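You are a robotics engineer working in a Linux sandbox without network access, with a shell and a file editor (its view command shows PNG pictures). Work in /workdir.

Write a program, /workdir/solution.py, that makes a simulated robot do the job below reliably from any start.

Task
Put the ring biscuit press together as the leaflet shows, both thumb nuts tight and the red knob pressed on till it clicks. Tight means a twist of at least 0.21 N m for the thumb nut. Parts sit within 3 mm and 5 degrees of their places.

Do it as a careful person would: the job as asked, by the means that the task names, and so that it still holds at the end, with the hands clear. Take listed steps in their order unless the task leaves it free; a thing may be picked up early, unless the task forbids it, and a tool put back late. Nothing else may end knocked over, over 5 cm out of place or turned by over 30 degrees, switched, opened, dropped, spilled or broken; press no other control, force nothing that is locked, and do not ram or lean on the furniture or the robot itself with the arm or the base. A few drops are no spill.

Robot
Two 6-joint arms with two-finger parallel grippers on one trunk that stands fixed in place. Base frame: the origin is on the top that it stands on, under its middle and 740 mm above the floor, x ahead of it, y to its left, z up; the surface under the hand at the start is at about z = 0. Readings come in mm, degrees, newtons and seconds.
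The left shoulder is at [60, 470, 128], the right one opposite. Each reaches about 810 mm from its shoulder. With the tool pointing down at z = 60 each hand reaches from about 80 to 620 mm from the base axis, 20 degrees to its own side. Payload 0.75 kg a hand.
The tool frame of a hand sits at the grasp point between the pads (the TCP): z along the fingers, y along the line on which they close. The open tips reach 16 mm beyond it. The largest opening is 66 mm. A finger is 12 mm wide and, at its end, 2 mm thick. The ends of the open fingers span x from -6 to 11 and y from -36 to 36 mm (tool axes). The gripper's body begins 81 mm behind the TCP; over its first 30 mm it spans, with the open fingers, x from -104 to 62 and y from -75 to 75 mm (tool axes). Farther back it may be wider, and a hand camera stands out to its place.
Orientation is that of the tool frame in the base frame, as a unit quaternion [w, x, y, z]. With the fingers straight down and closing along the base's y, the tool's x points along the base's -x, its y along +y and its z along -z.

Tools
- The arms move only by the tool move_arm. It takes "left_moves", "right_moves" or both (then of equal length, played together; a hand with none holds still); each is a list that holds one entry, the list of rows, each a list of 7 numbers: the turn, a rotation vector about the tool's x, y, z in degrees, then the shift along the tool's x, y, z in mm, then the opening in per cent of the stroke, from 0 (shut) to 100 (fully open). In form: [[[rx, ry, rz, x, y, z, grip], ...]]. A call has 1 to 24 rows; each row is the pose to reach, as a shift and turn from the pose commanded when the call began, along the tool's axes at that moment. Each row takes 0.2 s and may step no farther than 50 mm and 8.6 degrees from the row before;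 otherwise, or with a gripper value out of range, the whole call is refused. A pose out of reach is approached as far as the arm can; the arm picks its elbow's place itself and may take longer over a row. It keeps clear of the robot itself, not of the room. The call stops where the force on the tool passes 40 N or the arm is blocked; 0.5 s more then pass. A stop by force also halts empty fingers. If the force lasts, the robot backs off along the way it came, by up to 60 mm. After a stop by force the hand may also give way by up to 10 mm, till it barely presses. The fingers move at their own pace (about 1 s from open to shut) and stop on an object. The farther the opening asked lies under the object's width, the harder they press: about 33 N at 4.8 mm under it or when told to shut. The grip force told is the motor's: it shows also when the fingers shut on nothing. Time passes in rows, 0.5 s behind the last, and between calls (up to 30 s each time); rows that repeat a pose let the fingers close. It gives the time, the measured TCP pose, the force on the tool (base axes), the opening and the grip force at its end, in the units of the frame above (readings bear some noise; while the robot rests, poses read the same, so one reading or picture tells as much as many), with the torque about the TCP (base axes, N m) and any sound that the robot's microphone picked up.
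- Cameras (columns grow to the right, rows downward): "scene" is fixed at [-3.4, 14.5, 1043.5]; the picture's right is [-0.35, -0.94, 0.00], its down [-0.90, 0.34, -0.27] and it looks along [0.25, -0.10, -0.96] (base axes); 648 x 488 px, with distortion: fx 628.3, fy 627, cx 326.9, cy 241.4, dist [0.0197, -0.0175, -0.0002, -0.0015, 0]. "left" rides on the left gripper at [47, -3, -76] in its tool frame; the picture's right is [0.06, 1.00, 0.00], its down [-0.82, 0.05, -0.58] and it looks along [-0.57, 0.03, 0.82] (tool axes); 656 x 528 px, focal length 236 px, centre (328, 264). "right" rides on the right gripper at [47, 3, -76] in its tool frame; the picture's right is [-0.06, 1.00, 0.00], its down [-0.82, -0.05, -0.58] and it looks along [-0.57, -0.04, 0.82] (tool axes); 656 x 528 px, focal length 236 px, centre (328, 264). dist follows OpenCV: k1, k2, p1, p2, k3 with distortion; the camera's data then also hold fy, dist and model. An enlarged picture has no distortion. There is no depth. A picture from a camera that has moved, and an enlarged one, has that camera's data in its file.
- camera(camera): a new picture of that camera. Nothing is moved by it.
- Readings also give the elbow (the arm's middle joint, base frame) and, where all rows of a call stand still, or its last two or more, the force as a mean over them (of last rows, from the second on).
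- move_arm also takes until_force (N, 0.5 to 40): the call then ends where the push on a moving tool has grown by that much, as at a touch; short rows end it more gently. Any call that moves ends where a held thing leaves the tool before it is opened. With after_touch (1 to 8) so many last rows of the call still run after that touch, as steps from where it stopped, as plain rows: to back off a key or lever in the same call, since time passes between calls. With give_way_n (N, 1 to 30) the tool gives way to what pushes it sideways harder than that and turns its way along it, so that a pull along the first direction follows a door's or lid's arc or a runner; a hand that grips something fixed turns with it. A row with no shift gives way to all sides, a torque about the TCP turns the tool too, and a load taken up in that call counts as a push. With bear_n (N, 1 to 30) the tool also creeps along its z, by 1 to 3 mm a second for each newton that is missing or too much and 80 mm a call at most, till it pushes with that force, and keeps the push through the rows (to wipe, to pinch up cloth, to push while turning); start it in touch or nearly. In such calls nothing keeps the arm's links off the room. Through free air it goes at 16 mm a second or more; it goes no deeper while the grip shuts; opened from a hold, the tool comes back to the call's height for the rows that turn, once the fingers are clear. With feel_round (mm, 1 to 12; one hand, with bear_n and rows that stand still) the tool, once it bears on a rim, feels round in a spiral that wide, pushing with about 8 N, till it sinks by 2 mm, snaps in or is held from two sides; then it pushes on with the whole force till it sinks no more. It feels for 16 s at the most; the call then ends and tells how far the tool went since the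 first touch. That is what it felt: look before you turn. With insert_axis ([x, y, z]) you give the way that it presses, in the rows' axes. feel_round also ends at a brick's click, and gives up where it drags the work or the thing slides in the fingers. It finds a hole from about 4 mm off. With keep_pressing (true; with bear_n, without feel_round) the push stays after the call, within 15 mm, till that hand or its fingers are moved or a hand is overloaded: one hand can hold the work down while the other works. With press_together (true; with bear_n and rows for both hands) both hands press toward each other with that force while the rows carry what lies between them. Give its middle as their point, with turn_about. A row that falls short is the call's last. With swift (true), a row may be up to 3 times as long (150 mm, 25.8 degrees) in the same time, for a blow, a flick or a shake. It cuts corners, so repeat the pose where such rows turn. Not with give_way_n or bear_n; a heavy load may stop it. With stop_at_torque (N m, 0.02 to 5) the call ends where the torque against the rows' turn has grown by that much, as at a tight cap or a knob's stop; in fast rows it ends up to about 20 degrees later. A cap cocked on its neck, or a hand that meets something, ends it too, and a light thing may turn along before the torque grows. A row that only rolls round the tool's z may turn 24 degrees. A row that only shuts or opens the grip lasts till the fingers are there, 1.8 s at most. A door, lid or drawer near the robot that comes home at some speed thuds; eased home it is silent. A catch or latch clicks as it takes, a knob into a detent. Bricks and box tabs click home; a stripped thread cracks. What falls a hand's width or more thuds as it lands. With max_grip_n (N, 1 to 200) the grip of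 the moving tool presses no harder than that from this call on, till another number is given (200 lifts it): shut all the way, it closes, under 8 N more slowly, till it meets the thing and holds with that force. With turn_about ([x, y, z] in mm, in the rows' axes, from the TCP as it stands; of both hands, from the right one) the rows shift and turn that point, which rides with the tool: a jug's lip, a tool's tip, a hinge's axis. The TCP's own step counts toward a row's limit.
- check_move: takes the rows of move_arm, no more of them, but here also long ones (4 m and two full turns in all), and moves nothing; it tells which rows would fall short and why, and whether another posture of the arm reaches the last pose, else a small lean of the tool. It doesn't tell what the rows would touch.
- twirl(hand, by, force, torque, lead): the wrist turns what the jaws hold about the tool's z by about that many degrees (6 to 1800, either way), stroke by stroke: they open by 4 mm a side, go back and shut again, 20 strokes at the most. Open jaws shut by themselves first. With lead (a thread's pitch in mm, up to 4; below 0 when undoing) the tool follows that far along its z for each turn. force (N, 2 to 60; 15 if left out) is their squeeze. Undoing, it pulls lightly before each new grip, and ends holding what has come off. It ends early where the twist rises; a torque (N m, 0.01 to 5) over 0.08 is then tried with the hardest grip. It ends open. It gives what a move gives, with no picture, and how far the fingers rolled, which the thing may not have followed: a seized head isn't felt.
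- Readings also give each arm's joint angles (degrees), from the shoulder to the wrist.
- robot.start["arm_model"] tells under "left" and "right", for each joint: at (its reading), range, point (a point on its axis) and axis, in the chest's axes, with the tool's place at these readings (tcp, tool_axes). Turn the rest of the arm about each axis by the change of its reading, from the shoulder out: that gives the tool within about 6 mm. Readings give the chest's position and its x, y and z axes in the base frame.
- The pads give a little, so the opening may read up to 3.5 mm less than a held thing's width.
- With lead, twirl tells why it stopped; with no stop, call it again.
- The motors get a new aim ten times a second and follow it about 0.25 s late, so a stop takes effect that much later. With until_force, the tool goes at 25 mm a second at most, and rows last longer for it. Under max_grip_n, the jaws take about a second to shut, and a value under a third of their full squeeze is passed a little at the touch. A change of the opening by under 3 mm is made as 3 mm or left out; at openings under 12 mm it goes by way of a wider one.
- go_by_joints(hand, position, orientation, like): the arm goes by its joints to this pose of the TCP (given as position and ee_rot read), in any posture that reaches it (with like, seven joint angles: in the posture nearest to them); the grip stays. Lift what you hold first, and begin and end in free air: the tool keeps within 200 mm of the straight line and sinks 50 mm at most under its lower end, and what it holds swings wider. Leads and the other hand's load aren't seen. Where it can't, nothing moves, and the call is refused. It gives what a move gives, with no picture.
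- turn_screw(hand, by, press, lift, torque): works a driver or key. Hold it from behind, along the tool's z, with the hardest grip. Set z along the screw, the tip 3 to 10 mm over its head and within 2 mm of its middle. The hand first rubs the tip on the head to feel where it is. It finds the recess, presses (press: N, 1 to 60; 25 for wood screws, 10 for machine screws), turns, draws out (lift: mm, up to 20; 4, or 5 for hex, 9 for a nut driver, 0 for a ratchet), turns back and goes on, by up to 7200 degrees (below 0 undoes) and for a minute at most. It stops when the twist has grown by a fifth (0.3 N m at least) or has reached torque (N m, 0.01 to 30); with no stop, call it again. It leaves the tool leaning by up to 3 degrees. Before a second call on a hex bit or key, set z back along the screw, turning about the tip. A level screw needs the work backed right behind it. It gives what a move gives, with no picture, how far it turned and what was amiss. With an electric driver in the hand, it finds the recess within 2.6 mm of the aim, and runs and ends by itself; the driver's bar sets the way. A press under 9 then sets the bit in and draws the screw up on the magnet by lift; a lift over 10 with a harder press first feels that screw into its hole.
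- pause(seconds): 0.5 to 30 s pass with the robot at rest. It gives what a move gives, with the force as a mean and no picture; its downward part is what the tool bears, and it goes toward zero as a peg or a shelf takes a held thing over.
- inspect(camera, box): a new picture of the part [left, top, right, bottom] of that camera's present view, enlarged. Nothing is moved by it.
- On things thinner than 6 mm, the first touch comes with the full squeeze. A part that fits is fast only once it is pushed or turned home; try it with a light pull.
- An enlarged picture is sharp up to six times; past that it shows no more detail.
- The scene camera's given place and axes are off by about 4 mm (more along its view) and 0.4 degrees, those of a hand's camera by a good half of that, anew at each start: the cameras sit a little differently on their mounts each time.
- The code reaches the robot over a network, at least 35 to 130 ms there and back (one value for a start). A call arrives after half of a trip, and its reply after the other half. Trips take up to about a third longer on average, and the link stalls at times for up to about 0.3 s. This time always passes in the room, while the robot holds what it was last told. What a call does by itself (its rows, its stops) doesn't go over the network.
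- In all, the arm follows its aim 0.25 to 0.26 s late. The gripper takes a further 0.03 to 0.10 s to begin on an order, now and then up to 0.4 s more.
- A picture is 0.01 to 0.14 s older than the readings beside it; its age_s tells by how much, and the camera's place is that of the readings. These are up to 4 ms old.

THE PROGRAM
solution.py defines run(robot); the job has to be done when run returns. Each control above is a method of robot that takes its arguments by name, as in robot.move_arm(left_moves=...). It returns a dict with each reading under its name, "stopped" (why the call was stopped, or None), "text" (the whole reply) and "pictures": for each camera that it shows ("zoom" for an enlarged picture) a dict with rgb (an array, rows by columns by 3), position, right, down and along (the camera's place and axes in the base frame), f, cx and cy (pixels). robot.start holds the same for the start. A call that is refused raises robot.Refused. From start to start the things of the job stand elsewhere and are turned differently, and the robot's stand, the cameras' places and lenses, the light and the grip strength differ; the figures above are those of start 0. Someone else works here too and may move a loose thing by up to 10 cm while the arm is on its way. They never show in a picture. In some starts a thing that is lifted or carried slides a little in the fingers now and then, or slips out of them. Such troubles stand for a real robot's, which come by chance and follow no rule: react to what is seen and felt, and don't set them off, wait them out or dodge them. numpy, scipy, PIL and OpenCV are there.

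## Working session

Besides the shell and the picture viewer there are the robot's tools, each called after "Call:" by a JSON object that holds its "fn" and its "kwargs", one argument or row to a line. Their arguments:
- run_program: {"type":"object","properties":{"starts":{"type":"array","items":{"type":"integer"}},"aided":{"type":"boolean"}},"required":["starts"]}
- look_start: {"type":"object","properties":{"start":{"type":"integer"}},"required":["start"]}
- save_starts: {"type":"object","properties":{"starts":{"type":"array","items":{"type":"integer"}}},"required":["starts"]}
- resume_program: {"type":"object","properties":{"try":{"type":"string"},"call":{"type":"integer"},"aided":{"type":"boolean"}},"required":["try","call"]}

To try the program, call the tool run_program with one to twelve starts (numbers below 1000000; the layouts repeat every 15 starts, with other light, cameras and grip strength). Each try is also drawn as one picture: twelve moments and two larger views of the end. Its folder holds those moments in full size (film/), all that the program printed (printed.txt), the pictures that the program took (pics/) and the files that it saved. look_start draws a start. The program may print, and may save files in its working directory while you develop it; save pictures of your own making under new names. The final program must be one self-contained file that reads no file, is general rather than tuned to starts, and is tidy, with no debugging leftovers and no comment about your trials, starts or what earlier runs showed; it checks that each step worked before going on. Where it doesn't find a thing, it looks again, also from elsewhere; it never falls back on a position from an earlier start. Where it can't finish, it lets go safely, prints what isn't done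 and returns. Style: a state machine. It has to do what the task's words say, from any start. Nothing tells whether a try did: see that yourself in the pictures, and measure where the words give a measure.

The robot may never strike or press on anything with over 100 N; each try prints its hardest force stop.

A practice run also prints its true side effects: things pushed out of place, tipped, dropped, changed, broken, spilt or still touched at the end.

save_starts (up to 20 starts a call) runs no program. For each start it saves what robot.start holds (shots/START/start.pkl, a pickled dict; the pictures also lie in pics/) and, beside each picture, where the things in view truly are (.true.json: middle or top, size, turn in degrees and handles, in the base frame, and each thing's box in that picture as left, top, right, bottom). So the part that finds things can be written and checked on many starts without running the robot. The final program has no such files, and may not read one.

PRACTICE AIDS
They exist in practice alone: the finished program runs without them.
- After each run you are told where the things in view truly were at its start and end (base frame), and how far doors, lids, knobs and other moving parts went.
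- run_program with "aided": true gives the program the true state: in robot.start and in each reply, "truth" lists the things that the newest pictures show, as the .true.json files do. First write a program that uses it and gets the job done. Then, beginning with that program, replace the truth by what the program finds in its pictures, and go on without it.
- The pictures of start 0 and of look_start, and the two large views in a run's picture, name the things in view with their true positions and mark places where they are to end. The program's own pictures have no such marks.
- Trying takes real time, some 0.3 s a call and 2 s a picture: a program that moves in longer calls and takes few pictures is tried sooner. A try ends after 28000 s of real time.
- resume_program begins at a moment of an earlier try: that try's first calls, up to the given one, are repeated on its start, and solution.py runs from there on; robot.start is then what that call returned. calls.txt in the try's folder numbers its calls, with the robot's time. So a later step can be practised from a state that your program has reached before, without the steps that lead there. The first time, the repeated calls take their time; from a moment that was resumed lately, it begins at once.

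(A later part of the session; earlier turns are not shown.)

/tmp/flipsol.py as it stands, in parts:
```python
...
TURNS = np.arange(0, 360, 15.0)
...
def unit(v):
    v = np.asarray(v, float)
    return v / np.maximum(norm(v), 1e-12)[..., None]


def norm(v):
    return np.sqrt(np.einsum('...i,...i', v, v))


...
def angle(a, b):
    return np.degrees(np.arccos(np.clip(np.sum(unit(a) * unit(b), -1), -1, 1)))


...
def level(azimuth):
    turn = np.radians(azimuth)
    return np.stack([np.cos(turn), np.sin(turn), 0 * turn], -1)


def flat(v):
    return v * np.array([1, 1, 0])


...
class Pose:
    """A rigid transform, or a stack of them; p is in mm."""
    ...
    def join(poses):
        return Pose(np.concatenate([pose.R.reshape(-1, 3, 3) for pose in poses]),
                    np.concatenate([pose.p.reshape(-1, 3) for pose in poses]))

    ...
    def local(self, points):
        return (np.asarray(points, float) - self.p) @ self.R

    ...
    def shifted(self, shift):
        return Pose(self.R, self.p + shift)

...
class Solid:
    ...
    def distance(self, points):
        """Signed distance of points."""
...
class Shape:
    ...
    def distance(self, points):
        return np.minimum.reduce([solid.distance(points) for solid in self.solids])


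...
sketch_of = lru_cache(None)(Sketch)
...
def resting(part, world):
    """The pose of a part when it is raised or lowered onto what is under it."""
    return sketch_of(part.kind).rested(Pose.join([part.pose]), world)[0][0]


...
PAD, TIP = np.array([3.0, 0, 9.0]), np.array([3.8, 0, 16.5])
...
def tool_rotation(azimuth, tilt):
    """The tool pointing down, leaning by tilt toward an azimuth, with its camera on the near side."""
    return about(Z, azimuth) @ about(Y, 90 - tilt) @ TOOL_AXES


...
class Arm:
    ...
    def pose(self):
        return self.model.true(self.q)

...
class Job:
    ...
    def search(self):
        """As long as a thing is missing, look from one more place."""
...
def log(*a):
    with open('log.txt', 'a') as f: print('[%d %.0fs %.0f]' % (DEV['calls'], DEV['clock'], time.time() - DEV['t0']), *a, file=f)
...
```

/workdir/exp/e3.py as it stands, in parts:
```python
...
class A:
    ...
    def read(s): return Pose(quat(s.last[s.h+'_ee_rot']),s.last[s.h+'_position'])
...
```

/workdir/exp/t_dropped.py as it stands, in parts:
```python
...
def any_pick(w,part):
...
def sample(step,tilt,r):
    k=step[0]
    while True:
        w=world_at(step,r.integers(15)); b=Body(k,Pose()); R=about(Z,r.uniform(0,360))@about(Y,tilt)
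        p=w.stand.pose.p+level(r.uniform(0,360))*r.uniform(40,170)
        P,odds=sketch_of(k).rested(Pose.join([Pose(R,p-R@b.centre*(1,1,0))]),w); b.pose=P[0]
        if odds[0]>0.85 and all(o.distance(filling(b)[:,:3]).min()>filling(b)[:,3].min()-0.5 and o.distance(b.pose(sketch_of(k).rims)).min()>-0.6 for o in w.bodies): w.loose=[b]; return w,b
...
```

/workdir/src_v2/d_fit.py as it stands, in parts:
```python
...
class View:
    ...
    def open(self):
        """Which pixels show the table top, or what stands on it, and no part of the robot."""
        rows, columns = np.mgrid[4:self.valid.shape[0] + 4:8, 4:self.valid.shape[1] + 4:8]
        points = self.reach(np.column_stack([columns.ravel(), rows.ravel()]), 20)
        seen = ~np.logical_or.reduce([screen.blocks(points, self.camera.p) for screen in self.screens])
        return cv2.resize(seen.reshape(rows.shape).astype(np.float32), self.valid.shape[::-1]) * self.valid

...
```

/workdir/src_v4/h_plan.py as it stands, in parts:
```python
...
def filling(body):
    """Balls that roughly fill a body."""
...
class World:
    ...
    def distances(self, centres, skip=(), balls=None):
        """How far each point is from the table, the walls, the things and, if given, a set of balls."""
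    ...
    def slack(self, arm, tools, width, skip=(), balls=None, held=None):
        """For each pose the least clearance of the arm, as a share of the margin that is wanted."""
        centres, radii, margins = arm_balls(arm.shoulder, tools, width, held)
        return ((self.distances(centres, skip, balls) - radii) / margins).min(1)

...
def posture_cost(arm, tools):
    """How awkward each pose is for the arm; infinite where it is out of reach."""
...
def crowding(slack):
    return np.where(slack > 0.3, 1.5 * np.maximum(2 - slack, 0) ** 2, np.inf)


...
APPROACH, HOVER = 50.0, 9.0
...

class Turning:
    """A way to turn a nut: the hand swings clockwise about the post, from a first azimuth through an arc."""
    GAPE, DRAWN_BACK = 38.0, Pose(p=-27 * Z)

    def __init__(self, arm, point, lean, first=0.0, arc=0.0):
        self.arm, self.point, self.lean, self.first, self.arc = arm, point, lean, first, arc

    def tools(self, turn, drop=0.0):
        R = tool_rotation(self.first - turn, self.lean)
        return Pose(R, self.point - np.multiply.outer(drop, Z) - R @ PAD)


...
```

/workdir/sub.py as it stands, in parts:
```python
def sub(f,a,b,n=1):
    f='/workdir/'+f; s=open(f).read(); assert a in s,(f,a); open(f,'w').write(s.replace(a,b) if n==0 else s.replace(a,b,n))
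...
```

```bash
cd /workdir && grep -n -B22 -A40 "TROUBLE spin" runs/034_start132/log.txt | cut -c1-220; sed -n 500,518p runs/034_start132/calls.txt | cut -c1-250
```

```text
976-[498 874s 2082]    move l 1 to [266.34  74.57 215.32] err [-0.3  -0.04  0.35] [-0.06 -0.02 -0.24] F [-0.3  0.3 -3.4] w 27.0
977-[499 875s 2086]    move l 3 to [266.34  74.57 205.32] err [-0.3  -1.69  6.02] [-0.75  0.1   0.17] F [-1.5  4.1  9. ] w 27.0
978-[500 880s 2099]    move l 22 to [266.34  74.57 205.32] err [-0.05 -0.69  1.2 ] [-0.21 -0.38  0.01] F [-1.5  3.3 -1. ] w 27.0
979-[500 880s 2099]   gate 11 offset [0. 0. 0.] height 5.2 True
980-[501 881s 2103]    move l 2 to [266.34  74.57 199.32] err [-0.48 -0.47  2.98] [-0.5  -0.28 -0.41] F [-2.5  8.6  6.1] w 27.0
981-[503 884s 2107]    move l 3 to [266.15 112.13 226.05] err [-0.25  1.75  2.32] [-0.14 -0.66  0.04] F [ 3.7 -4.9 -0.8] w 36.0
982-[503 884s 2107] STATE verify ('nut', 1)
983-[505 884s 2111]   fit f105_verify_stand ['left'] score 0.70 n 345 shift [-0.37 -0.84 -0.04] turn [0.01 0.03 0.02] sd [0.14 0.93 0.46 0.25 0.14 0.17]
984-[505 884s 2111]   fit f106_verify_stand ['right'] score 0.59 n 1134 shift [0.12 0.11 0.04] turn [ 0.05 -0.01  0.11] sd [0.17 0.06 0.2  0.05 0.07 0.1 ]
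985-[505 884s 2112]   fit f105_verify_nut ['left', 'right'] score 0.85 n 160 shift [-0.23  0.15  0.75] turn [-0.26 -0.33  0.  ] sd [0.23 0.2  0.15 0.77 0.73 1.5 ]
986-[505 884s 2112]       truth [266.0, 81.0, 197.0] tilt 0 yaw -124.0 mine-truth [ 0.19 -9.31  0.6 ] tilt 0.4
987-[505 884s 2112]   placed [ 62.12   0.19 189.75] tilt 0.4
988-[505 884s 2112] STATE choose ('nut', 1)
989-[505 884s 2112] STATE reach_nut ('nut', 1)
990-[507 894s 2123]    move l 32 to [266.42  71.54 228.5 ] err [7.1  1.   2.01] [ 0.38 -2.27  2.6 ] F [-2.6  5.4 -2.7] w 39.0
991-[509 902s 2131]    move r 30 to [347.57 -62.66 291.95] err [ 3.56 -4.04  2.33] [ 0.48  0.25 -0.6 ] F [-4.7 -4.5 -2.5] w 38.4
992-[510 902s 2134]   fit f107_reach_nut_stand ['left'] score 0.77 n 459 shift [ 1.2  -0.22 -0.44] turn [ 0.09 -0.22  0.19] sd [0.13 0.3  0.44 0.16 0.08 0.15]
993-[511 904s 2137]    move l 3 to [266.42  71.54 201.5 ] err [ 6.44  1.66 13.22] [-1.8  -2.03  2.28] F [ 5.6 -8.7 12.5] w 38.1
994-[511 904s 2137]   turning left lean 0 first -300.0 arc 240.0
995-[511 904s 2137] STATE spin ('nut', 1)
996-[512 905s 2140]    move l 2 to [266.42  71.54 201.5 ] err [ 6.03  1.71 12.89] [-1.53 -1.61  1.59] F [ 5.7 -2.8 18.3] w 36.9
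997-[513 906s 2143]    move l 2 to [266.42  71.54 201.5 ] err [ 6.1   1.73 12.8 ] [-1.44 -1.55  1.18] F [10.9 -6.4 31.6] w 36.9
998:[514 910s 2154] TROUBLE spin the hand lost its hold on it: None
999-[514 910s 2154] STATE recover ('nut', 1)
1000-[515 911s 2157] STATE survey ('nut', 1)
1001-[516 915s 2162]    move r 14 to [ 290.04 -419.74  290.52] err [ 0.1  -2.03  3.95] [ 0.44 -0.93  0.15] F [3.7 0.5 2.3] w 66.0
1002-[517 920s 2167]    move l 22 to [290.04 419.74 290.52] err [ -5.22  -4.67 -15.75] [-3.04  3.32 -1.76] F [2.6 0.  2.3] w 38.1
1003-[531 920s 2193]   fit f108_survey_stand ['scene'] score 0.74 n 953 shift [ 1.89  1.47 -2.24] turn [-0.19 -0.03  0.53] sd [0.54 0.56 1.06 0.08 0.08 0.12]
1004-[531 920s 2194]   fit f109_survey_stand ['left'] score 0.74 n 543 shift [-0.46  0.1  -0.58] turn [0.02 0.12 0.18] sd [0.17 1.12 0.6  0.21 0.12 0.17]
1005-[531 920s 2195]   fit f110_survey_stand ['right'] score 0.72 n 534 shift [1.86 2.05 1.03] turn [ 0.01  0.09 -0.16] sd [0.16 1.21 0.64 0.2  0.11 0.18]
1006-[531 920s 2196]   weigh leaflet [529.  14. 128.] tilt 0 q 0.69 g 10.9
1007-[531 920s 2198]   weigh board [ 261. -236.   -2.] tilt 1 q 0.93 g 16.0
1008-[531 920s 2199]   weigh board [259. 262.   5.] tilt 0 q 0.93 g 16.7
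1009-[531 920s 2200]   weigh knob [ 268. -315.   25.] tilt 2 q 0.72 g 4.2
1010-[531 920s 2200]   world: stand [268.  10. 100.] tilt 0; dish [268.  10.  28.] tilt 0 (e5 t0); yoke [268.   9.  80.] tilt 0 (e10 t0); cup [269.  11.  83.] tilt 1 (e9 t0); die [269.  12.  90.] tilt 2 (e8 t0); barrel [
1011-[531 920s 2203] STATE audit ('nut', 1)
1012-[533 920s 2210]   fit f111_audit_stand ['left'] score 0.68 n 1151 shift [0.18 1.12 1.05] turn [ 0.08 -0.06  0.08] sd [0.04 0.46 0.23 0.08 0.04 0.05]
1013-[533 920s 2210]   fit f112_audit_stand ['right'] score 0.69 n 1023 shift [ 0.08  1.49 -0.52] turn [ 0.01 -0.05  0.03] sd [0.05 0.56 0.27 0.07 0.04 0.06]
1014-[533 920s 2211]   fit f111_audit_nut ['left', 'right'] score 0.82 n 184 shift [-0.2   0.62  0.24] turn [-0.41 -0.15  0.  ] sd [0.12 0.35 0.11 0.51 0.55 1.5 ]
1015-[533 920s 2211]       truth [266.0, 81.0, 197.0] tilt 0 yaw 27.0 mine-truth [ 0.22 -8.83  0.09] tilt 0.4
1016-[533 920s 2211] STATE search ('nut', 1)
1017-[533 920s 2211] STATE choose ('nut', 1)
1018-[533 920s 2211] STATE reach_nut ('nut', 1)
1019-[535 936s 2219]    move l 28 to [266.42  71.54 228.5 ] err [-8.56 -5.46 -8.36] [ 1.28  0.1  -1.24] F [-2.   6.2 -2.5] w 38.1
1020-[536 940s 2223]    move r 14 to [347.57 -62.66 291.95] err [-3.53  3.82 -6.89] [-1.35  0.54 -0.18] F [-4.8 -4.2 -2.8] w 66.0
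1021-[537 940s 2226]   fit f113_reach_nut_stand ['left'] score 0.72 n 511 shift [ 0.95 -0.15 -1.24] turn [ 0.15 -0.1   0.35] sd [0.11 0.27 0.36 0.15 0.08 0.14]
1022-[538 942s 2228]    move l 2 to [266.42  71.54 201.5 ] err [-5.33 -2.64 -3.21] [ 0.42  0.19 -0.37] F [ 2.8 -7.   2. ] w 38.1
1023-[538 942s 2228]   turning left lean 0 first -300.0 arc 240.0
1024-[538 942s 2228] STATE spin ('nut', 1)
1025-[539 943s 2229]    move l 1 to [266.42  71.54 201.5 ] err [-1.65 -0.85 -0.94] [ 0.14  0.18 -0.23] F [-1.3 -0.5 -3.2] w 38.1
1026-[541 950s 2241]   turned 240.0 twist -0.00 []
1027-[541 950s 2241] STATE spin ('nut', 1)
1028-[543 957s 2254]   turned 480.0 twist -0.02 []
1029-[543 957s 2254] STATE spin ('nut', 1)
1030-[545 964s 2267]   turned 720.0 twist 0.00 []
1031-[545 964s 2267] STATE spin ('nut', 1)
1032-[547 971s 2278]   turned 960.0 twist -0.01 []
1033-[547 971s 2278] STATE spin ('nut', 1)
1034-[549 978s 2291]   turned 1200.0 twist 0.00 []
1035-[549 978s 2291] STATE spin ('nut', 1)
1036-[551 985s 2302]   turned 1440.0 twist -0.01 []
1037-[551 985s 2302] STATE spin ('nut', 1)
1038-[553 992s 2316]   turned 1680.0 twist -0.02 []
500 880.1 s move_arm
501 881.3 s move_arm
502 882.5 s move_arm
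503 883.9 s move_arm
504 883.9 s inspect
505 884.0 s inspect
506 891.5 s move_arm
507 893.9 s move_arm
508 899.9 s move_arm
509 901.8 s move_arm
510 901.9 s inspect
511 903.8 s move_arm
512 904.9 s move_arm
513 906.1 s move_arm
514 909.5 s move_arm
515 910.7 s move_arm
516 914.6 s move_arm
517 920.1 s move_arm
518 920.2 s inspect
```

```bash
cd /workdir && cat src/y_dev.py; ls runs/034_start132 | head -80 | tr '\n' ' '
```

```text
# ---------------------------------------------------------------- DEV ONLY
import pickle, time, os, sys, traceback, functools, base64, zlib
np.set_printoptions(precision=2, suppress=True, linewidth=200)
DEV = dict(n=0, calls=0, clock=0.0, t0=time.time(), truth=None, state='')
NAMES = {'press stand': 'stand', 'catch dish': 'dish', 'wide yoke': 'yoke', 'die cup': 'cup', 'ring die': 'die', 'dough barrel': 'barrel', 'plunger': 'plunger',
         'spacer sleeve': 'sleeve', 'narrow bridge': 'bridge', 'thumb nut': 'nut', 'palm knob': 'knob', 'draining board': 'board', 'peg board': 'board', 'press leaflet': 'leaflet'}
def log(*a):
    with open('log.txt', 'a') as f: print('[%d %.0fs %.0f]' % (DEV['calls'], DEV['clock'], time.time() - DEV['t0']), *a, file=f)
_call = Rig.call
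def call(self, name, **kw):
    r = _call(self, name, **kw); DEV['calls'] += 1
    if 'clock' in r: DEV['clock'] = r['clock']
    if r.get('truth'): DEV['truth'] = r['truth']
    if name != 'inspect':
        with open('moves.txt', 'a') as f: print(DEV['calls'], DEV['state'], {k: v for k, v in kw.items() if 'moves' not in k}, [len(v[0]) for k, v in kw.items() if 'moves' in k], r['text'].replace('\n', ' | '), file=f)
        if r['stopped']: log('STOPPED', r['stopped'])
        for k in r:
            if 'sound' in k or 'heard' in k:
                if r[k]: log('SOUND', k, r[k])
    return r
Rig.call = call
_send = Arm.send
def send(self, commands, *a, **kw):
    q0, s0, t0 = self.q.copy(), joints_for(self.shoulder, self.sent), DEV['clock']
    s = _send(self, commands, *a, **kw)
    with open('ctl.pkl', 'ab') as f: pickle.dump(dict(side=self.side, q0=q0, s0=s0, rows=joints_for(self.shoulder, commands), q=self.q.copy(), F=self.force, T=self.torque, t0=t0, t=DEV['clock'], stopped=s, held=self.held and self.held.kind, state=DEV['state'], kw=kw, lag=self.lag.copy()), f)
    return s
Arm.send = send
_follow = Arm.follow
def follow(self, rows, *a, **kw):
    s = _follow(self, rows, *a, **kw); T = rows[-1]
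    log('   move', self.side[0], len(rows), 'to', T(PAD), 'err', self.pose(PAD) - T(PAD), rotvec(self.pose.R @ T.R.T), 'F', self.force, 'w %.1f' % self.width)
    return s
Arm.follow = follow
_snap = Rig.snap
def snap(self, arm, *a, **kw):
    DEV['truth'] = None
    v = _snap(self, arm, *a, **kw); DEV['n'] += 1; v.tag = DEV['n']; v.who = arm.side if arm else 'scene'
    T = DEV['truth']; T = T['things'] if isinstance(T, dict) else T or []
    for t in T: DEV.setdefault('known', {}).setdefault(NAMES.get(t['name']), []).append((DEV['calls'], t))
    return v
Rig.snap = snap
def overlay(view, bodies, others):
    im = (255 * (view.rgb[:, :, ::-1] / 255.) ** 0.75).astype(np.uint8).copy()
    for u in view.outline(bodies, others, step=7)[1]: cv2.circle(im, (int(u[0] * 16), int(u[1] * 16)), 14, (255, 0, 255), -1, cv2.LINE_AA, 4)
    return im
def bare(v):
    return dict(jpg=cv2.imencode('.jpg', v.rgb, [cv2.IMWRITE_JPEG_QUALITY, 98, cv2.IMWRITE_JPEG_SAMPLING_FACTOR, cv2.IMWRITE_JPEG_SAMPLING_FACTOR_444])[1], valid=cv2.imencode('.png', v.valid)[1], R=v.camera.R, p=v.camera.p, f=v.f, c=v.centre, screens=[(s.pose.R, s.pose.p, s.shape.hull.points) if isinstance(s, Body) else (s.centres, s.radii) for s in v.screens if not any(s is b for b in FIXTURES)], tag=v.tag, who=v.who)
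_locate = locate
def locate(views, bodies, others=(), *a, **kw):
    f = _locate(views, bodies, others, *a, **kw)
    if not views or not hasattr(views[0], 'tag') or DEV.get('quiet'): return f
    moved = [b.moved(f.motion) for b in bodies]; c = f.pivot if f.pivot is not None else bodies[0].middle
    name = 'f%03d_%s_%s' % (views[0].tag, DEV['state'], bodies[0].kind)
    log('  fit', name, [v.who for v in views], 'score %.2f n %d' % (f.score, f.count), 'shift', f.motion(c) - c, 'turn', rotvec(f.motion.R), 'sd', None if f.doubt is None else np.sqrt(np.diag(f.doubt)))
    T = [t for n, t in DEV.get('known', {}).get(bodies[0].kind, []) if n > DEV['calls'] - len(views) - 1]
    if T and bodies[0].kind != 'stand':
        t = min(T, key=lambda t: norm(t['centre'] - moved[0].middle)); log('      truth', t['centre'], 'tilt', t['tilt'], 'yaw', t['yaw'], 'mine-truth', moved[0].middle - t['centre'], 'tilt %.1f' % angle(moved[0].pose.axis, Z))
    cv2.imwrite(name + '.jpg', np.hstack([cv2.resize(overlay(v, moved, others), (int(v.rgb.shape[1] * 528 / v.rgb.shape[0]), 528)) for v in views]))
    pk = lambda B: [(b.kind, b.pose.R, b.pose.p) for b in B if b.kind in SHAPES]
    pickle.dump(dict(views=[bare(v) for v in views], bodies=pk(bodies), others=pk(others), a=a, kw=kw, motion=(f.motion.R, f.motion.p), score=f.score), open(name + '.pkl', 'wb'))
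    return f
_learn = ArmModel.learn
def learn(self, q, fit):
    T = fit.motion.inv() @ self.true(q)
    with open('model.pkl', 'ab') as f: pickle.dump((self.shoulder, q, T.R, T.p, fit.pivot, fit.doubt), f)
    _learn(self, q, fit)
ArmModel.learn = learn
def truth_body(t):
    k = NAMES[t['name']]; b = Body(k, Pose()); R = about(Z, t['yaw'] + (90 if k == 'leaflet' else 0))
    if k in ('stand', 'board', 'leaflet'): return b.at(Pose(R, [*t['centre'][:2], 0]))
    return b.at(Pose(R, np.array(t['centre']) - R @ b.centre))
class Saver(pickle.Pickler):
    def persistent_id(self, o):
        if o is DEV.get('robot'): return ('robot',)
        if isinstance(o, type) and o.__name__ in globals() and globals()[o.__name__] is o and o.__name__ != 'Rotation': return ('class', o.__name__)
        if isinstance(o, (Shape, Hull)):
            for k, s in SHAPES.items():
                if o is s: return ('shape', k)
class Loader(pickle.Unpickler):
    def persistent_load(self, i): return DEV['robot'] if i[0] == 'robot' else globals()[i[1]] if i[0] == 'class' else SHAPES[i[1]]
def describe(b):
    return '%s %s tilt %.0f' % (b.kind, b.middle.round(), angle(b.pose.axis, Z))
def against_truth(world):
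    out = []
    for b in world.bodies:
        T = [t for n, t in DEV.get('known', {}).get(b.kind, [])]
        t = min(T, key=lambda t: norm(t['centre'] - b.middle), default=None)
        out.append(describe(b) + ('' if t is None or b.kind not in KINDS else ' (e%.0f t%.0f)' % (norm(t['centre'] - b.middle), t.get('tilt', 0))))
    log('  world:', '; '.join(out))
_take_stock = Job.take_stock
def take_stock(self, views):
    _take_stock(self, views); against_truth(self.world)
    for v in views:
        if not hasattr(v, 'tag'): continue
        im = v.rgb[:, :, ::-1].copy()
        for b in self.world.bodies:
            for u in v.outline([b], [o for o in self.world.bodies if o is not b], 4)[1]: cv2.circle(im, (int(u[0]), int(u[1])), 1 + im.shape[1] // 1000, (255, 0, 255), -1)
        cv2.imwrite('stock_%03d_%s.jpg' % (v.tag, v.who), im)
        pickle.dump(bare(v), open('stock_%03d_%s.pkl' % (v.tag, v.who), 'wb'))
Job.take_stock = take_stock
def quietly(fn):
    def w(*a, **kw):
        DEV['quiet'] = DEV.get('quiet', 0) + 1
        try: return fn(*a, **kw)
        finally: DEV['quiet'] -= 1
    return w
_find, _weigh = quietly(find), weigh
def find(views, kind, *a, **kw):
    f = _find(views, kind, *a, **kw)
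    log('  find', kind, None if f is None else '%s q %.2f g %.1f %s' % (describe(f.body), f.quality, f.gain, getattr(f.view, 'who', '')))
    return f
def weigh(views, body, *a, **kw):
    f = (_weigh if len(views) == 1 else quietly(_weigh))(views, body, *a, **kw)
    if not DEV.get('quiet'): log('  weigh', describe(f.body), 'q %.2f g %.1f' % (f.quality, f.gain))
    return f
def traced(name):
    fn = getattr(Job, name)
    @functools.wraps(fn)
    def w(self, *a):
        DEV['state'] = name; log('STATE', name, self.step)
        if name in CHECKPOINTS:
            with open('ck_%03d_%s.pkl' % (DEV['calls'], name), 'wb') as f: Saver(f).dump(self)
        try: r = fn(self, *a)
        except Trouble as e: log('TROUBLE', name, e); raise
        except Exception: log('FAULT', traceback.format_exc()); raise
        if name == 'choose' and r == self.reach:
            g = self.grip; put = g.target @ g.in_hand.inv()
            log('  plan', describe(g.part), g.arm.side, 'seat' if g.goal.seat else 'ASIDE tilt %.0f' % angle(g.target.axis, Z), 'cost %.1f' % g.cost, 'pad', g.in_hand.local(PAD), 'lean %.0f' % angle(g.in_hand.axis, -Z), 'pick q', joints_for(g.arm.shoulder, g.pick).round(), 'put q', joints_for(g.arm.shoulder, put).round(), 'at', g.target.p)
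        if name in ('align', 'check_hold') and self.arm.held: log('  in hand: pad', self.arm.held.pose.local(PAD), 'axis', self.arm.held.pose.axis)
        if name in ('verify',) and self.step in self.world.placed: b = self.world.placed[self.step]; log('  placed', self.world.stand.pose.local(b.pose.p), 'tilt %.1f' % angle(b.pose.axis, Z))
        if name == 'reach_nut': t = self.turning; log('  turning', t.arm.side, 'lean', t.lean, 'first', t.first, 'arc', t.arc)
        if name in ('spin', 'tighten'): log('  turned', self.turned[self.step], 'twist %.2f' % self.twist(), np.array(self.twists))
        return r
    setattr(Job, name, w)
_pass_gate = Job.pass_gate
def pass_gate(self, gate, offset):
    r = _pass_gate(self, gate, offset); log('  gate', gate, 'offset', offset, 'height %.1f' % self.height(), r); return r
Job.pass_gate = pass_gate
calls.txt ck_002_survey.pkl ck_018_choose.pkl ck_028_carry.pkl ck_030_align.pkl ck_042_choose.pkl ck_051_carry.pkl ck_056_align.pkl ck_067_align.pkl ck_078_align.pkl ck_087_align.pkl ck_116_choose.pkl ck_125_carry.pkl ck_126_align.pkl ck_151_choose.pkl ck_161_carry.pkl ck_166_align.pkl ck_179_choose.pkl ck_189_carry.pkl ck_191_align.pkl ck_202_choose.pkl ck_211_carry.pkl ck_214_align.pkl ck_230_choose.pkl ck_239_carry.pkl ck_240_align.pkl ck_255_choose.pkl ck_265_carry.pkl ck_268_align.pkl ck_297_choose.pkl ck_306_carry.pkl ck_308_align.pkl ck_333_choose.pkl ck_342_carry.pkl ck_343_align.pkl ck_350_align.pkl ck_371_choose.pkl ck_380_carry.pkl ck_383_recover.pkl ck_384_survey.pkl ck_402_choose.pkl ck_411_carry.pkl ck_413_align.pkl ck_425_choose.pkl ck_425_reach_nut.pkl ck_455_tighten.pkl ck_467_tighten.pkl ck_480_choose.pkl ck_489_carry.pkl ck_492_align.pkl ck_505_choose.pkl ck_505_reach_nut.pkl ck_514_recover.pkl ck_515_survey.pkl ck_533_choose.pkl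 ck_533_reach_nut.pkl ck_557_tighten.pkl ck_564_choose.pkl ck_573_carry.pkl ck_578_recover.pkl ck_579_survey.pkl ck_594_choose.pkl ck_603_carry.pkl ck_605_align.pkl ck_616_choose.pkl ck_616_press_knob.pkl ck_625_choose.pkl ctl.pkl f002_survey_stand.jpg f002_survey_stand.pkl f003_survey_stand.jpg f003_survey_stand.pkl f005_inspect_part_dish.jpg f005_inspect_part_dish.pkl f006_check_hold_dish.jpg f006_check_hold_dish.pkl f007_align_dish.jpg f007_align_dish.pkl f007_align_stand.jpg f007_align_stand.pkl 
```

```bash
cd /workdir && python - <<'E'
import glob,re,numpy as np
A=[]
for f in sorted(glob.glob('runs/03[34]*/log.txt')+glob.glob('runs/02[3-5]*/log.txt')):
    L=open(f).read().split('\n')
    for i,l in enumerate(L):
        if 'STATE reach_nut' in l:
            k=i+1; M=[]
            while k<len(L) and 'STATE' not in L[k]: M.append(L[k]); k+=1
            mv=[m for m in M if ' move ' in m]
            if not mv: continue
            last=mv[-1]; side=last.split('move ')[1][0]
            own=[m for m in mv if m.split('move ')[1][0]==side]
            if len(own)<2: continue
            e=lambda m:np.array(re.search(r'err \[([^\]]*)\]',m).group(1).split(),float)
            A.append((np.linalg.norm(e(own[-2])[:2]),f,e(own[-2]),e(own[-1]),re.search(r'F \[([^\]]*)\]',own[-1]).group(1)))
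A.sort(key=lambda a:-a[0])
print(len(A),np.percentile([a[0] for a in A],[50,75,90]))
for a in A[:14]: print(a)
E
```

```text
100 [1.88493089 2.95590674 3.83059709]
(np.float64(10.15308820014876), 'runs/034_start132/log.txt', array([-8.56, -5.46, -8.36]), array([-5.33, -2.64, -3.21]), ' 2.8 -7.   2. ')
(np.float64(8.660173208429493), 'runs/033_start106/log.txt', array([-5.35,  6.81, -2.18]), array([-1.34,  0.51, -0.62]), '2.9 6.5 3.4')
(np.float64(7.170076708097341), 'runs/034_start132/log.txt', array([7.1 , 1.  , 2.01]), array([ 6.44,  1.66, 13.22]), ' 5.6 -8.7 12.5')
(np.float64(6.144371408044927), 'runs/023_start45/log.txt', array([-0.42,  6.13, -3.9 ]), array([1.59, 2.11, 8.36]), '4.2 6.  4.2')
(np.float64(5.376188240751992), 'runs/025_start67/log.txt', array([ 4.97,  2.05, -2.97]), array([4.74, 3.32, 0.04]), ' 4.9 -7.3  2.4')
(np.float64(5.315072906367325), 'runs/033_start105/log.txt', array([ 4.48, -2.86,  0.83]), array([-0.6 , -0.18,  1.33]), '0.5 0.3 3. ')
(np.float64(4.238608262153982), 'runs/033_start129/log.txt', array([-0.27,  4.23, -3.14]), array([ 2.39,  0.6 , -1.54]), '7.7 7.4 3.6')
(np.float64(4.061231340369568), 'runs/033_start105/log.txt', array([-0.1 ,  4.06,  2.27]), array([ 1.87, -0.77, -4.6 ]), '5.8 9.1 3.1')
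(np.float64(4.032096229010413), 'runs/034_start139/log.txt', array([-1.43,  3.77, -7.81]), array([-0.83,  0.21,  1.72]), '1.4 4.9 2.8')
(np.float64(3.9103068933269163), 'runs/023_start45/log.txt', array([3.87, 0.56, 0.87]), array([ 0.35, -0.55, -6.9 ]), ' 7.  11.9  4. ')
(np.float64(3.821740441212616), 'runs/025_start71/log.txt', array([-3.56,  1.39, -3.58]), array([-1.04,  2.05, -4.97]), ' 3.9 10.6  3.9')
(np.float64(3.7501199980800615), 'runs/023_start49/log.txt', array([-1.47, -3.45, -3.34]), array([-1.56, -1.28,  0.11]), '  4.4 -10.4   3.8')
(np.float64(3.4713109915419564), 'runs/023_start55/log.txt', array([ 2.3 , -2.6 , -3.29]), array([-0.42,  0.08, -0.22]), ' 4.2 -5.8  1.7')
(np.float64(3.3909585665413253), 'runs/034_start136/log.txt', array([-1.15,  3.19,  2.44]), array([ 0.54,  0.9 , -1.44]), '3.9 5.  2.7')
```

```bash
cd /workdir && python - <<'E'
import glob,re,numpy as np
A=[]
e=lambda m:np.array(re.search(r'err \[([^\]]*)\]',m).group(1).split(),float)
for f in sorted(glob.glob('runs/03[34]*/log.txt')+glob.glob('runs/02[3-5]*/log.txt')):
    L=open(f).read().split('\n')
    for i,l in enumerate(L):
        if 'STATE grasp' in l:
            k=i+1; M=[]
            while k<len(L) and 'STATE' not in L[k]: M.append(L[k]); k+=1
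            mv=[m for m in M if ' move ' in m]
            if len(mv)<3: continue
            A.append((np.linalg.norm(e(mv[0])),f[5:-8],l.split('grasp')[1],e(mv[0]),e(mv[1]),e(mv[2]),re.search(r'F \[([^\]]*)\]',mv[2]).group(1)))
A.sort(key=lambda a:-a[0])
for j in (3,4,5): print(len(A),np.percentile([np.linalg.norm(a[j]) for a in A],[50,75,90,99,100]))
for a in A[:8]: print(a[1:])
print()
A.sort(key=lambda a:-np.linalg.norm(a[5]))
for a in A[:10]: print(a[1:])
E
```

```text
678 [ 1.7755844   2.58330307  3.73600705  6.6670508  12.58629811]
678 [1.16105555 1.63042939 2.21155601 3.96952573 8.27998188]
678 [0.89520863 1.26024791 1.77361972 3.02314152 8.67073815]
('023_start38', " ('plunger', 0)", array([-11.58,  -2.71,  -4.12]), array([-7.87, -2.56,  0.26]), array([-7.51, -3.54,  2.5 ]), '-6.2 -4.   9.3')
('023_start45', " ('knob', 0)", array([-6.18,  8.91, -1.28]), array([-1.69,  5.24,  0.56]), array([0.29, 1.92, 0.6 ]), '-3.8 -1.4  1.7')
('025_start65', " ('die', 0)", array([ 2.39, -1.98, -7.88]), array([ 0.02,  0.53, -1.44]), array([-0.02, -0.45, -0.75]), ' 6.7  5.5 -1. ')
('034_start130', " ('dish', 0)", array([-5.92,  2.77, -3.64]), array([-1.48,  0.36, -1.73]), array([ 0.38, -0.16, -0.62]), ' 0.5  6.8 -1.7')
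('034_start135', " ('plunger', 0)", array([2.86, 3.28, 5.66]), array([0.42, 0.34, 1.26]), array([ 0.46, -0.12, -0.38]), '-4.5 -3.4  1.3')
('023_start55', " ('dish', 0)", array([-5.88,  2.78, -2.86]), array([-0.41, -0.39, -2.24]), array([ 0.16, -0.34, -0.53]), '-0.4  4.1 -2.8')
('034_start130', " ('die', 0)", array([-5.81,  3.31, -0.85]), array([-0.87, -0.2 , -0.67]), array([0.24, 0.67, 0.63]), '-2.2 -5.3  2.6')
('034_start132', " ('knob', 0)", array([ 2.25, -5.7 ,  2.57]), array([ 1.29, -2.86,  0.39]), array([ 0.01, -0.36, -1.8 ]), ' 5.2 -6.6 -0.3')

('023_start38', " ('plunger', 0)", array([-11.58,  -2.71,  -4.12]), array([-7.87, -2.56,  0.26]), array([-7.51, -3.54,  2.5 ]), '-6.2 -4.   9.3')
('025_start67', " ('die', 0)", array([-4.02, -0.76, -0.98]), array([-0.94, -0.75,  1.42]), array([-0.41, -0.99,  4.49]), ' 0.  -0.8 16.5')
('034_start132', " ('sleeve', -1)", array([ 3.05, -3.9 ,  1.18]), array([ 1.73, -3.85,  2.23]), array([ 1.48, -2.23,  2.6 ]), ' 0.6 -0.3  2.3')
('034_start137', " ('cup', 0)", array([-0.6 , -0.28,  0.04]), array([1.28, 0.29, 0.05]), array([2.4 , 1.14, 2.24]), '  0.9 -12.7  10.7')
('034_start130', " ('sleeve', -1)", array([ 0.37, -1.88,  0.36]), array([-0.72, -1.12,  1.  ]), array([-0.07, -1.85,  2.83]), '-5.3  1.6  9.6')
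('025_start65', " ('die', 0)", array([-0.75, -0.74, -0.49]), array([-0.96, -0.1 ,  0.03]), array([1.01, 1.01, 2.87]), '-3.9 -6.   5.9')
('025_start66', " ('nut', -1)", array([ 0.47, -0.43,  0.26]), array([-0.54, -0.53,  0.69]), array([ 2.14, -1.64,  1.52]), '2.2 0.2 3.3')
('023_start58', " ('nut', -1)", array([-0.3 , -1.37,  0.87]), array([-0.06, -1.15,  0.33]), array([ 1.03, -1.87,  2.11]), '-4.   1.8 -0.1')
('023_start47', " ('knob', 0)", array([ 2.25, -2.44,  0.21]), array([ 2.05, -1.36,  1.19]), array([ 2.44, -1.4 ,  0.95]), '-3.7 -1.8  2.6')
('034_start133', " ('cup', 0)", array([-5.39, -3.14, -0.45]), array([-2.03, -0.06, -2.72]), array([-1.11,  0.33, -2.72]), ' 3.7 -8.3 -0.6')
```

```bash
cd /workdir && export OMP_NUM_THREADS=1 OPENBLAS_NUM_THREADS=1 && rm -rf src_v5 && cp -r src src_v5 && cat src/a_geom.py | sed -n 1,140p && sed -n 130,277p src/d_search.py
```

```text
"""Put the ring biscuit press together.

Every thing is known by its shape and colour and is found by fitting its edges in the pictures. The stand is the
common reference: each picture of it from a hand tells where that hand truly is. The state machine, Job, is at the end.
Lengths are in mm and angles in degrees.
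"""
from collections import Counter
from contextlib import suppress
from functools import cached_property, lru_cache, partial
from itertools import islice, product

import cv2
import numpy as np
from scipy.spatial import ConvexHull
from scipy.spatial.transform import Rotation

X, Y, Z = np.eye(3)
TURNS = np.arange(0, 360, 15.0)
SKEW = np.array([np.cross(np.eye(3), axis).ravel() for axis in (X, Y, Z)])


# ---------------------------------------------------------------- geometry

def unit(v):
    v = np.asarray(v, float)
    return v / np.maximum(norm(v), 1e-12)[..., None]


def norm(v):
    return np.sqrt(np.einsum('...i,...i', v, v))


def rot(vector):
    """Rotation matrix of a rotation vector in degrees; a stack of vectors gives a stack of matrices."""
    vector = np.radians(np.asarray(vector, float))
    if vector.ndim == 1:
        return cv2.Rodrigues(vector)[0]
    turn = norm(vector)[:, None, None] + 1e-12
    skew = (vector @ SKEW).reshape(-1, 3, 3) / turn
    return np.eye(3) + np.sin(turn) * skew + (1 - np.cos(turn)) * skew @ skew


def about(axis, degrees):
    return rot(np.multiply.outer(degrees, axis))


def rotvec(R):
    return np.degrees(Rotation.from_matrix(R).as_rotvec())


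def angle(a, b):
    return np.degrees(np.arccos(np.clip(np.sum(unit(a) * unit(b), -1), -1, 1)))


def swing(a, b):
    """The smallest rotation that takes direction a to direction b."""
    axis = np.cross(unit(a), unit(b))
    if norm(axis) < 1e-9:
        axis = np.cross(a, X if abs(unit(a)[0]) < 0.9 else Y)
    return about(unit(axis), angle(a, b))


def heading(v):
    return np.degrees(np.arctan2(v[..., 1], v[..., 0]))


def level(azimuth):
    turn = np.radians(azimuth)
    return np.stack([np.cos(turn), np.sin(turn), 0 * turn], -1)


def flat(v):
    return v * np.array([1, 1, 0])


def ramp(values, low, high):
    return np.clip((values - low) / (high - low), 0, 1)


def box(xs, ys, zs):
    return np.array(list(product(xs, ys, zs)), float)


def apply(R, v):
    return (R @ v[..., None])[..., 0]


class Pose:
    """A rigid transform, or a stack of them; p is in mm."""

    def __init__(self, R=np.eye(3), p=(0, 0, 0)):
        self.R, self.p = np.asarray(R, float), np.asarray(p, float)
        if self.R.shape[:-2] != self.p.shape[:-1]:
            count = np.broadcast_shapes(self.R.shape[:-2], self.p.shape[:-1])
            self.R, self.p = np.broadcast_to(self.R, count + (3, 3)), np.broadcast_to(self.p, count + (3,))

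    @staticmethod
    def join(poses):
        return Pose(np.concatenate([pose.R.reshape(-1, 3, 3) for pose in poses]),
                    np.concatenate([pose.p.reshape(-1, 3) for pose in poses]))

    def __getitem__(self, index):
        return Pose(self.R[index], self.p[index])

    def __len__(self):
        return len(self.p)

    def __matmul__(self, other):
        return Pose(self.R @ other.R, apply(self.R, other.p) + self.p)

    def __call__(self, points):
        origin = self.p if self.p.ndim == 1 or np.ndim(points) == 1 else self.p[:, None]
        return np.asarray(points, float) @ np.swapaxes(self.R, -1, -2) + origin

    def local(self, points):
        return (np.asarray(points, float) - self.p) @ self.R

    def inv(self):
        back = np.swapaxes(self.R, -1, -2)
        return Pose(back, -apply(back, self.p))

    def shifted(self, shift):
        return Pose(self.R, self.p + shift)

    def turned(self, R, pivot):
        return Pose(R @ self.R, apply(R, self.p - pivot) + pivot)

    def toward(self, other, share):
        return Pose(about(rotvec(other.R @ self.R.T), share) @ self.R,
                    self.p + np.multiply.outer(share, other.p - self.p))

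    def gap(self, other):
        """Distance (mm) and turn (degrees) to another pose."""
        return norm(other.p - self.p), norm(rotvec(other.R @ np.swapaxes(self.R, -1, -2)))

    @property
    def axis(self):
        return self.R[..., 2]


            inside = mean_at(paint, *view.cast(poses, seen))[0] if len(seen) > 4 else 0.5
            outside = mean_at(paint, u[:, 128:], v[:, 128:])[0]
            self.quality = fit.score * fit.count / (fit.count + 6) * ramp(inside, 0.1, 0.7) * shown ** 0.5
            self.quality *= plainness(view, body, world) if body.kind == 'barrel' else 1 - 0.8 * outside * (not aloft)
            behind, eye = view.reach(view.project(body.pose(sketch.inner)), 0), view.camera.p
            printed = sum(other.blocks(behind, eye).mean() for other in world.others if other.kind == 'leaflet')
            chance = (0.28 + 0.1 * printed if body.kind in KINDS else 0.15) * shown
            self.gain = max((self.quality * max(odds[0], aloft) - chance) * fit.count ** 0.4, -1.2)

    def grounded(self, world):
        """The body slid along the line of sight: a part till it is not sunk, another thing till it stands level."""
        body, sight = self.body, self.view.camera.p - self.body.middle
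        if body.kind in KINDS:
            return body.at(body.pose.shifted(sight / sight[2] * sunk(body, world)))
        pivot = body.pose(Z * PAINTED_UP_TO.get(body.kind, body.centre[2]))
        pose = body.pose.turned(swing(body.pose.axis, Z), pivot)
        return body.at(pose.shifted(-sight / sight[2] * pose.p[2]))


def right_way_up(view, part, world, fit):
    """A fitted part and its fit; or the part turned over, if that accounts for clearly more edges in the picture."""
    if part.kind in KINDS and KINDS[part.kind].mirror:
        over = part.at(part.pose @ Pose().turned(about(Y, 180), KINDS[part.kind].mirror * Z))
        other = refine([view], [over], world.bodies, within(1.5, 3), over.middle)
        if (other.score - 0.2) * other.count > (fit.score - 0.2) * fit.count + 4.5:
            return over.moved(other.motion), other
    return part, fit


def plainness(view, barrel, world):
    """How evenly coloured a barrel is along its length, as a true one is and a patterned cloth is not."""
    around = level(heading(barrel.pose.local(view.camera.p)) + np.arange(-40, 41, 20))
    points = barrel.pose((20.5 * around[:, None] + np.outer(np.arange(9, 80, 10), Z)).reshape(-1, 3))
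    shown = ~view.hidden(points, world.bodies).reshape(len(around), -1)
    tones = cv2.remap(view.tone, np.float32(view.project(points)).reshape(len(around), -1, 2), None, cv2.INTER_NEAREST)
    jumps = norm(np.diff(tones * TONE_STEP, axis=1))[shown[:, 1:] & shown[:, :-1]]
    return ramp(np.median(jumps), 0.3, 0.13) if len(jumps) else 0.5


def resting(part, world):
    """The pose of a part when it is raised or lowered onto what is under it."""
    return sketch_of(part.kind).rested(Pose.join([part.pose]), world)[0][0]


def sunk(part, world):
    """How far a part seems to lie in what is under it."""
    return max(resting(part, world).p[2] - part.pose.p[2], 0)


def seeds_of(view, contrast, kind, others, near, reach, random):
    """Lines of sight, each 1 mm down, to pixels that stand out by a thing's colour."""
    weights = np.maximum(contrast[::2, ::2], 0).ravel().astype(float) ** 3 + 1e-9
    rows, columns = np.divmod(random.choice(len(weights), 12000, p=weights / weights.sum()), contrast[0, ::2].size)
    points = view.reach(2.0 * np.column_stack([columns, rows]), 20)
    rays = (points - view.camera.p) / (view.camera.p[2] - 20)
    keep = on_table(points) & (contrast[2 * rows, 2 * columns] > 0.1) & (view.camera.local(points)[:, 2] < 2.2 * view.f)
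    if near is not None:
        keep &= norm(np.cross(unit(rays), near - view.camera.p)) < reach + Body(kind, Pose()).radius
    lifted = points - rays * (75 if kind == 'barrel' else 0) * (random.random((len(rays), 1)) < 0.5)
    return rays[keep][~view.hidden(lifted[keep], others)]


def leaders(order, places, axes):
    """The first few in an order that differ in place or axis, at most five for one place."""
    chosen, crowd = [], np.zeros(len(places))
    while len(order) and len(chosen) < 36:
        chosen.append(order[0])
        near = norm(places[order] - places[order[0]]) < 1
        crowd[order[near]] += 1
        order = order[~(near & (norm(axes[order] - axes[order[0]]) < 1)) & (crowd[order] < 5)]
    return np.array(chosen)


def clash(body, other):
    """Whether one body lies deep in another."""
    if norm(body.middle - other.middle) > body.radius + other.radius or other.kind in ('board', 'peg'):
        return False
    sketch = sketch_of(body.kind)
    return np.mean(other.distance(body.pose(sketch.inner)) < 0.5) > 0.2 \
        or other.distance(body.pose(sketch.rims)).min() < -4 - other.radius / 25


def candidates(view, kind, world, near, reach):
    """Poses of a thing that fit a picture: a swarm is sown on pixels of its colour and bred."""
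    sketch, random, count = sketch_of(kind), np.random.default_rng(0), 24000
    paint = view.paint(PAINTS[kind], world.bodies)
    span = int(2 * sketch.body.radius / view.scale(300 * X if near is None else near)) | 1
    contrast = paint - 0.8 * cv2.blur(paint, (span, span)) * (kind in KINDS)
    rays = seeds_of(view, contrast, kind, world.bodies, near, reach, random)
    if len(rays) < 5:
        return []
    swarm = sketch.sown(random, view.camera.p, rays, count)
    swarm = swarm[np.argsort(0.3 * random.random(count) - mean_at(contrast, *view.cast(swarm, sketch.inner)))[:7000]]
    for blur in np.geomspace(3 + sketch.body.radius / 15, max(0.8, 1.4 * view.scale(np.median(swarm.p, 0))), 7):
        swarm, odds = sketch.rested(swarm, world)
        middles = swarm(sketch.body.centre)
        scores = sketch.likeness(view, paint, swarm, blur) + 0.5 * odds + on_table(middles)
        scores -= 0 if near is None else norm(middles - near) > reach
        best = leaders(np.argsort(-scores)[:3000], middles / (8 + sketch.body.radius / 3), swarm.axis / 0.35)
        elders, parents = swarm[best], best[(len(best) * random.random(1800) ** 2).astype(int)]
        sizes = blur * random.choice([0.4, 1, 2], (len(parents), 1))
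        turns = random.normal(size=(len(parents), 3)) * np.degrees(sizes / sketch.body.radius)
        turns[:, :2] *= (random.random((len(parents), 1)) < 0.6) * (1 if sketch.turned else 0.3 * (kind in KINDS))
        young = swarm[parents].turned(rot(turns), middles[parents])
        swarm = Pose.join([elders, young.shifted(random.normal(size=turns.shape) * sizes * 0.6)])
        if blur > 2.5 and sketch.turned:
            spots = elders(sketch.inner).reshape(-1, 3)
            swarm = Pose.join([swarm, sketch.sown(random, view.camera.p, spots - view.camera.p, 2500)])
    bodies, others = (Body(kind, elders[i]) for i in range(len(elders))), world.bodies + FIXTURES * (kind in KINDS)
    return list(islice((body for body in bodies if not any(clash(body, other) for other in others)), 7))


def weigh(views, body, world, doubt, first=None):
    """Fit a body in each picture, or in each but that of a first Find. Gives the best Find, with the gain of all."""
    finds = [first if first and view is first.view
             else Find(view, body, world, locate([view], [body], world.bodies, doubt)) for view in views]
    best, total = max(finds, key=lambda each: each.gain), sum(each.gain for each in finds)
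    best.gain = total * 0.4 ** sum(alike(best.body, ghost, 25, 30) for ghost in world.ghosts if ghost.kind == body.kind)
    return best


def find(views, kind, world, near=None, reach=np.inf):
    """Search pictures for a thing that the world doesn't hold yet, within reach of a point. What is found in one
    picture is tried in the others. Gives a Find, or None."""
    doubt, finds = within((4, 4, 3), 5 if kind in KINDS else (0.4, 0.4, 3)), []
    for view in views:
        fits = [(body, refine([view], [body], world.bodies, doubt, body.middle, spreads=(2.5, 1.5, 1)))
                for body in candidates(view, kind, world, near, reach)]
        found = sorted((Find(view, body, world, fit) for body, fit in fits), key=lambda each: -each.gain)
        for first in found[:3]:
            if first.gain > 0 and not any(alike(first.body, each.body) for each in finds):
                finds.append(weigh(views, first.body, world, doubt, first))
    return max((each for each in finds if each.gain > 0), key=lambda each: each.gain, default=None)


def alike(body, other, shift=6, tilt=8):
    return norm(body.middle - other.middle) < shift and angle(body.pose.axis, twin(other, body).axis) < tilt


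def twin(part, like):
    """Of the poses in which a part looks the same, the one that is turned least from that of another."""
    kind, turns = KINDS.get(part.kind), [0 * Z]
    if kind and kind.reversible:
        turns += [180 * X, 180 * Y, 180 * Z]
    poses = part.pose @ Pose().turned(rot(turns), part.centre)
    return poses[np.argmin(poses.gap(like.pose)[1])]
```

```bash
cd /workdir && export OMP_NUM_THREADS=1 OPENBLAS_NUM_THREADS=1 && python - <<'E'
from sub import *
sub('src/h_plan.py','''class Turning:
''','''def nudges(world, part):
    """Level pushes that take a part, unhindered, to where there is more room over it: each with a cost."""
    balls = filling(part)
    tightest = np.minimum(world.distances(balls[:, :3], [part]), balls[:, 3]) - 2
    for push in np.vstack([level(TURNS) * length for length in (30, 70)]):
        passed = balls[:, :3] + np.outer(np.linspace(0.2, 1, 5), push)[:, None]
        before, after = world.distances(flat(part.middle) + 110 * Z + [0 * push, push], [part])
        if after > before + 5 and np.all(world.distances(passed, [part]) > tightest):
            yield push, -after / 10


def plan_nudge(world, arms, part):
    """An arm that can nudge a part with its shut fingertips, and its poses before, at the start and at the end."""
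    R = tool_rotation(*[angles.ravel() for angles in np.meshgrid(TURNS, np.arange(0, 76, 12.5))])
    lowest, options = part.pose(sketch_of(part.kind).rims)[:, 2].min(), []
    for (push, cost), arm, gap in product(nudges(world, part), arms, (7, 16)):
        behind = part.middle - np.outer(np.arange(part.radius + gap), unit(push))
        starts = Pose(R, flat(behind[part.distance(behind) < gap + 0 * part.radius][-1]) + (lowest + 5) * Z - R @ TIP)
        befores, ends = starts.shifted(-APPROACH * starts.axis), starts.shifted(push + gap * unit(push))
        costs = posture_cost(arm, Pose.join([befores, starts, ends])).reshape(3, -1).mean(0)
        for tools, skip in ((starts, ()), (ends, [part]), (starts.shifted(push / 2), [part]), (befores, ()),
                            (starts.shifted(-APPROACH / 2 * starts.axis), ())):
            left = np.isfinite(costs)
            if left.any():
                costs[left] += crowding(world.slack(arm, tools[left], 0, skip) / 1.5) / 3
        best = np.argmin(costs)
        options.append((cost + costs[best], (arm, befores[best], starts[best], ends[best])))
    return min((option for option in options if option[0] < np.inf), key=lambda option: option[0], default=[0, None])[1]


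class Turning:
''')
E
./build.sh dev && cat > exp/t_nudge.py <<'E'
src=open('/workdir/exp/t_dropped.py').read().split("if __name__")[0]
exec(src)
r=np.random.default_rng(int(sys.argv[1]))
for step,tilts in((('cup',0),(0,72,180)),(('die',0),(0,119)),(('barrel',0),(90,)),(('plunger',0),(96,)),(('sleeve',1),(90,)),(('bridge',0),(0,)),(('nut',1),(0,90,180)),(('knob',0),(0,98,175))):
    for tilt in tilts:
        for i in range(10):
            w,b=sample(step,tilt,r)
            if any_pick(w,b): continue
            out=[]; t=time.time(); p0=np.abs(w.stand.pose.local(b.middle)).astype(int).tolist()
            for k in range(3):
                n=plan_nudge(w,arms,b)
                if not n: out.append('NONE(%d ways)'%len(list(nudges(w,b)))); break
                d=n[3].p-n[2].p; d=d-unit(d)*10; b.pose=b.pose.shifted(d); b.pose=resting(b,w)
                out.append('%.0fmm tilt %.0f'%(norm(d),angle(n[2].axis,-Z)))
                if any_pick(w,b): out.append('OK'); break
            print(step[0],tilt,p0,out,'%.0fs'%(time.time()-t),flush=True)
E
(timeout 280 python exp/t_nudge.py 0 > /tmp/n0.txt 2>&1 & timeout 280 python exp/t_nudge.py 1 > /tmp/n1.txt 2>&1; wait); cat /tmp/n0.txt /tmp/n1.txt
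```

```text
Traceback (most recent call last):
  File "/workdir/exp/t_nudge.py", line 11, in <module>
    n=plan_nudge(w,arms,b)
  File "/workdir/solution.py", line 1659, in plan_nudge
    starts = Pose(R, flat(behind[part.distance(behind) < gap + 0 * part.radius][-1]) + (lowest + 5) * Z - R @ TIP)
                          ~~~~~~~~~~~~~~~~~~~~~~~~~~~~~~~~~~~~~~~~~~~~~~~~~~~~~^^^^
IndexError: index -1 is out of bounds for axis 0 with size 0
cup 180 [46, 86, 11] ['27mm tilt 25', 'OK'] 1s
cup 180 [29, 95, 11] ['NONE(4 ways)'] 1s
die 119 [156, 30, 12] ['36mm tilt 13', 'OK'] 0s
die 119 [131, 10, 12] ['76mm tilt 25', 'OK'] 1s
die 119 [121, 5, 12] ['76mm tilt 37', 'OK'] 1s
plunger 96 [31, 28, 29] ['76mm tilt 38', 'OK'] 4s
bridge 0 [21, 84, 6] ['76mm tilt 25', 'OK'] 3s
bridge 0 [109, 59, 13] ['76mm tilt 25', 'OK'] 2s
nut 90 [43, 31, 31] ['76mm tilt 50', 'OK'] 5s
nut 90 [62, 30, 31] ['67mm tilt 50', 'OK'] 7s
nut 90 [83, 10, 31] ['76mm tilt 50', 'OK'] 9s
nut 180 [41, 26, 25] ['NONE(18 ways)'] 3s
nut 180 [42, 32, 25] ['67mm tilt 50', 'OK'] 5s
nut 180 [51, 27, 25] ['67mm tilt 50', 'NONE(3 ways)'] 4s
knob 98 [80, 86, 20] ['36mm tilt 25', 'OK'] 1s
knob 175 [62, 145, 11] ['36mm tilt 25', 'NONE(0 ways)'] 2s
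knob 175 [31, 76, 11] ['67mm tilt 38', 'OK'] 4s
knob 175 [105, 72, 11] ['67mm tilt 37', 'NONE(0 ways)'] 3s
```

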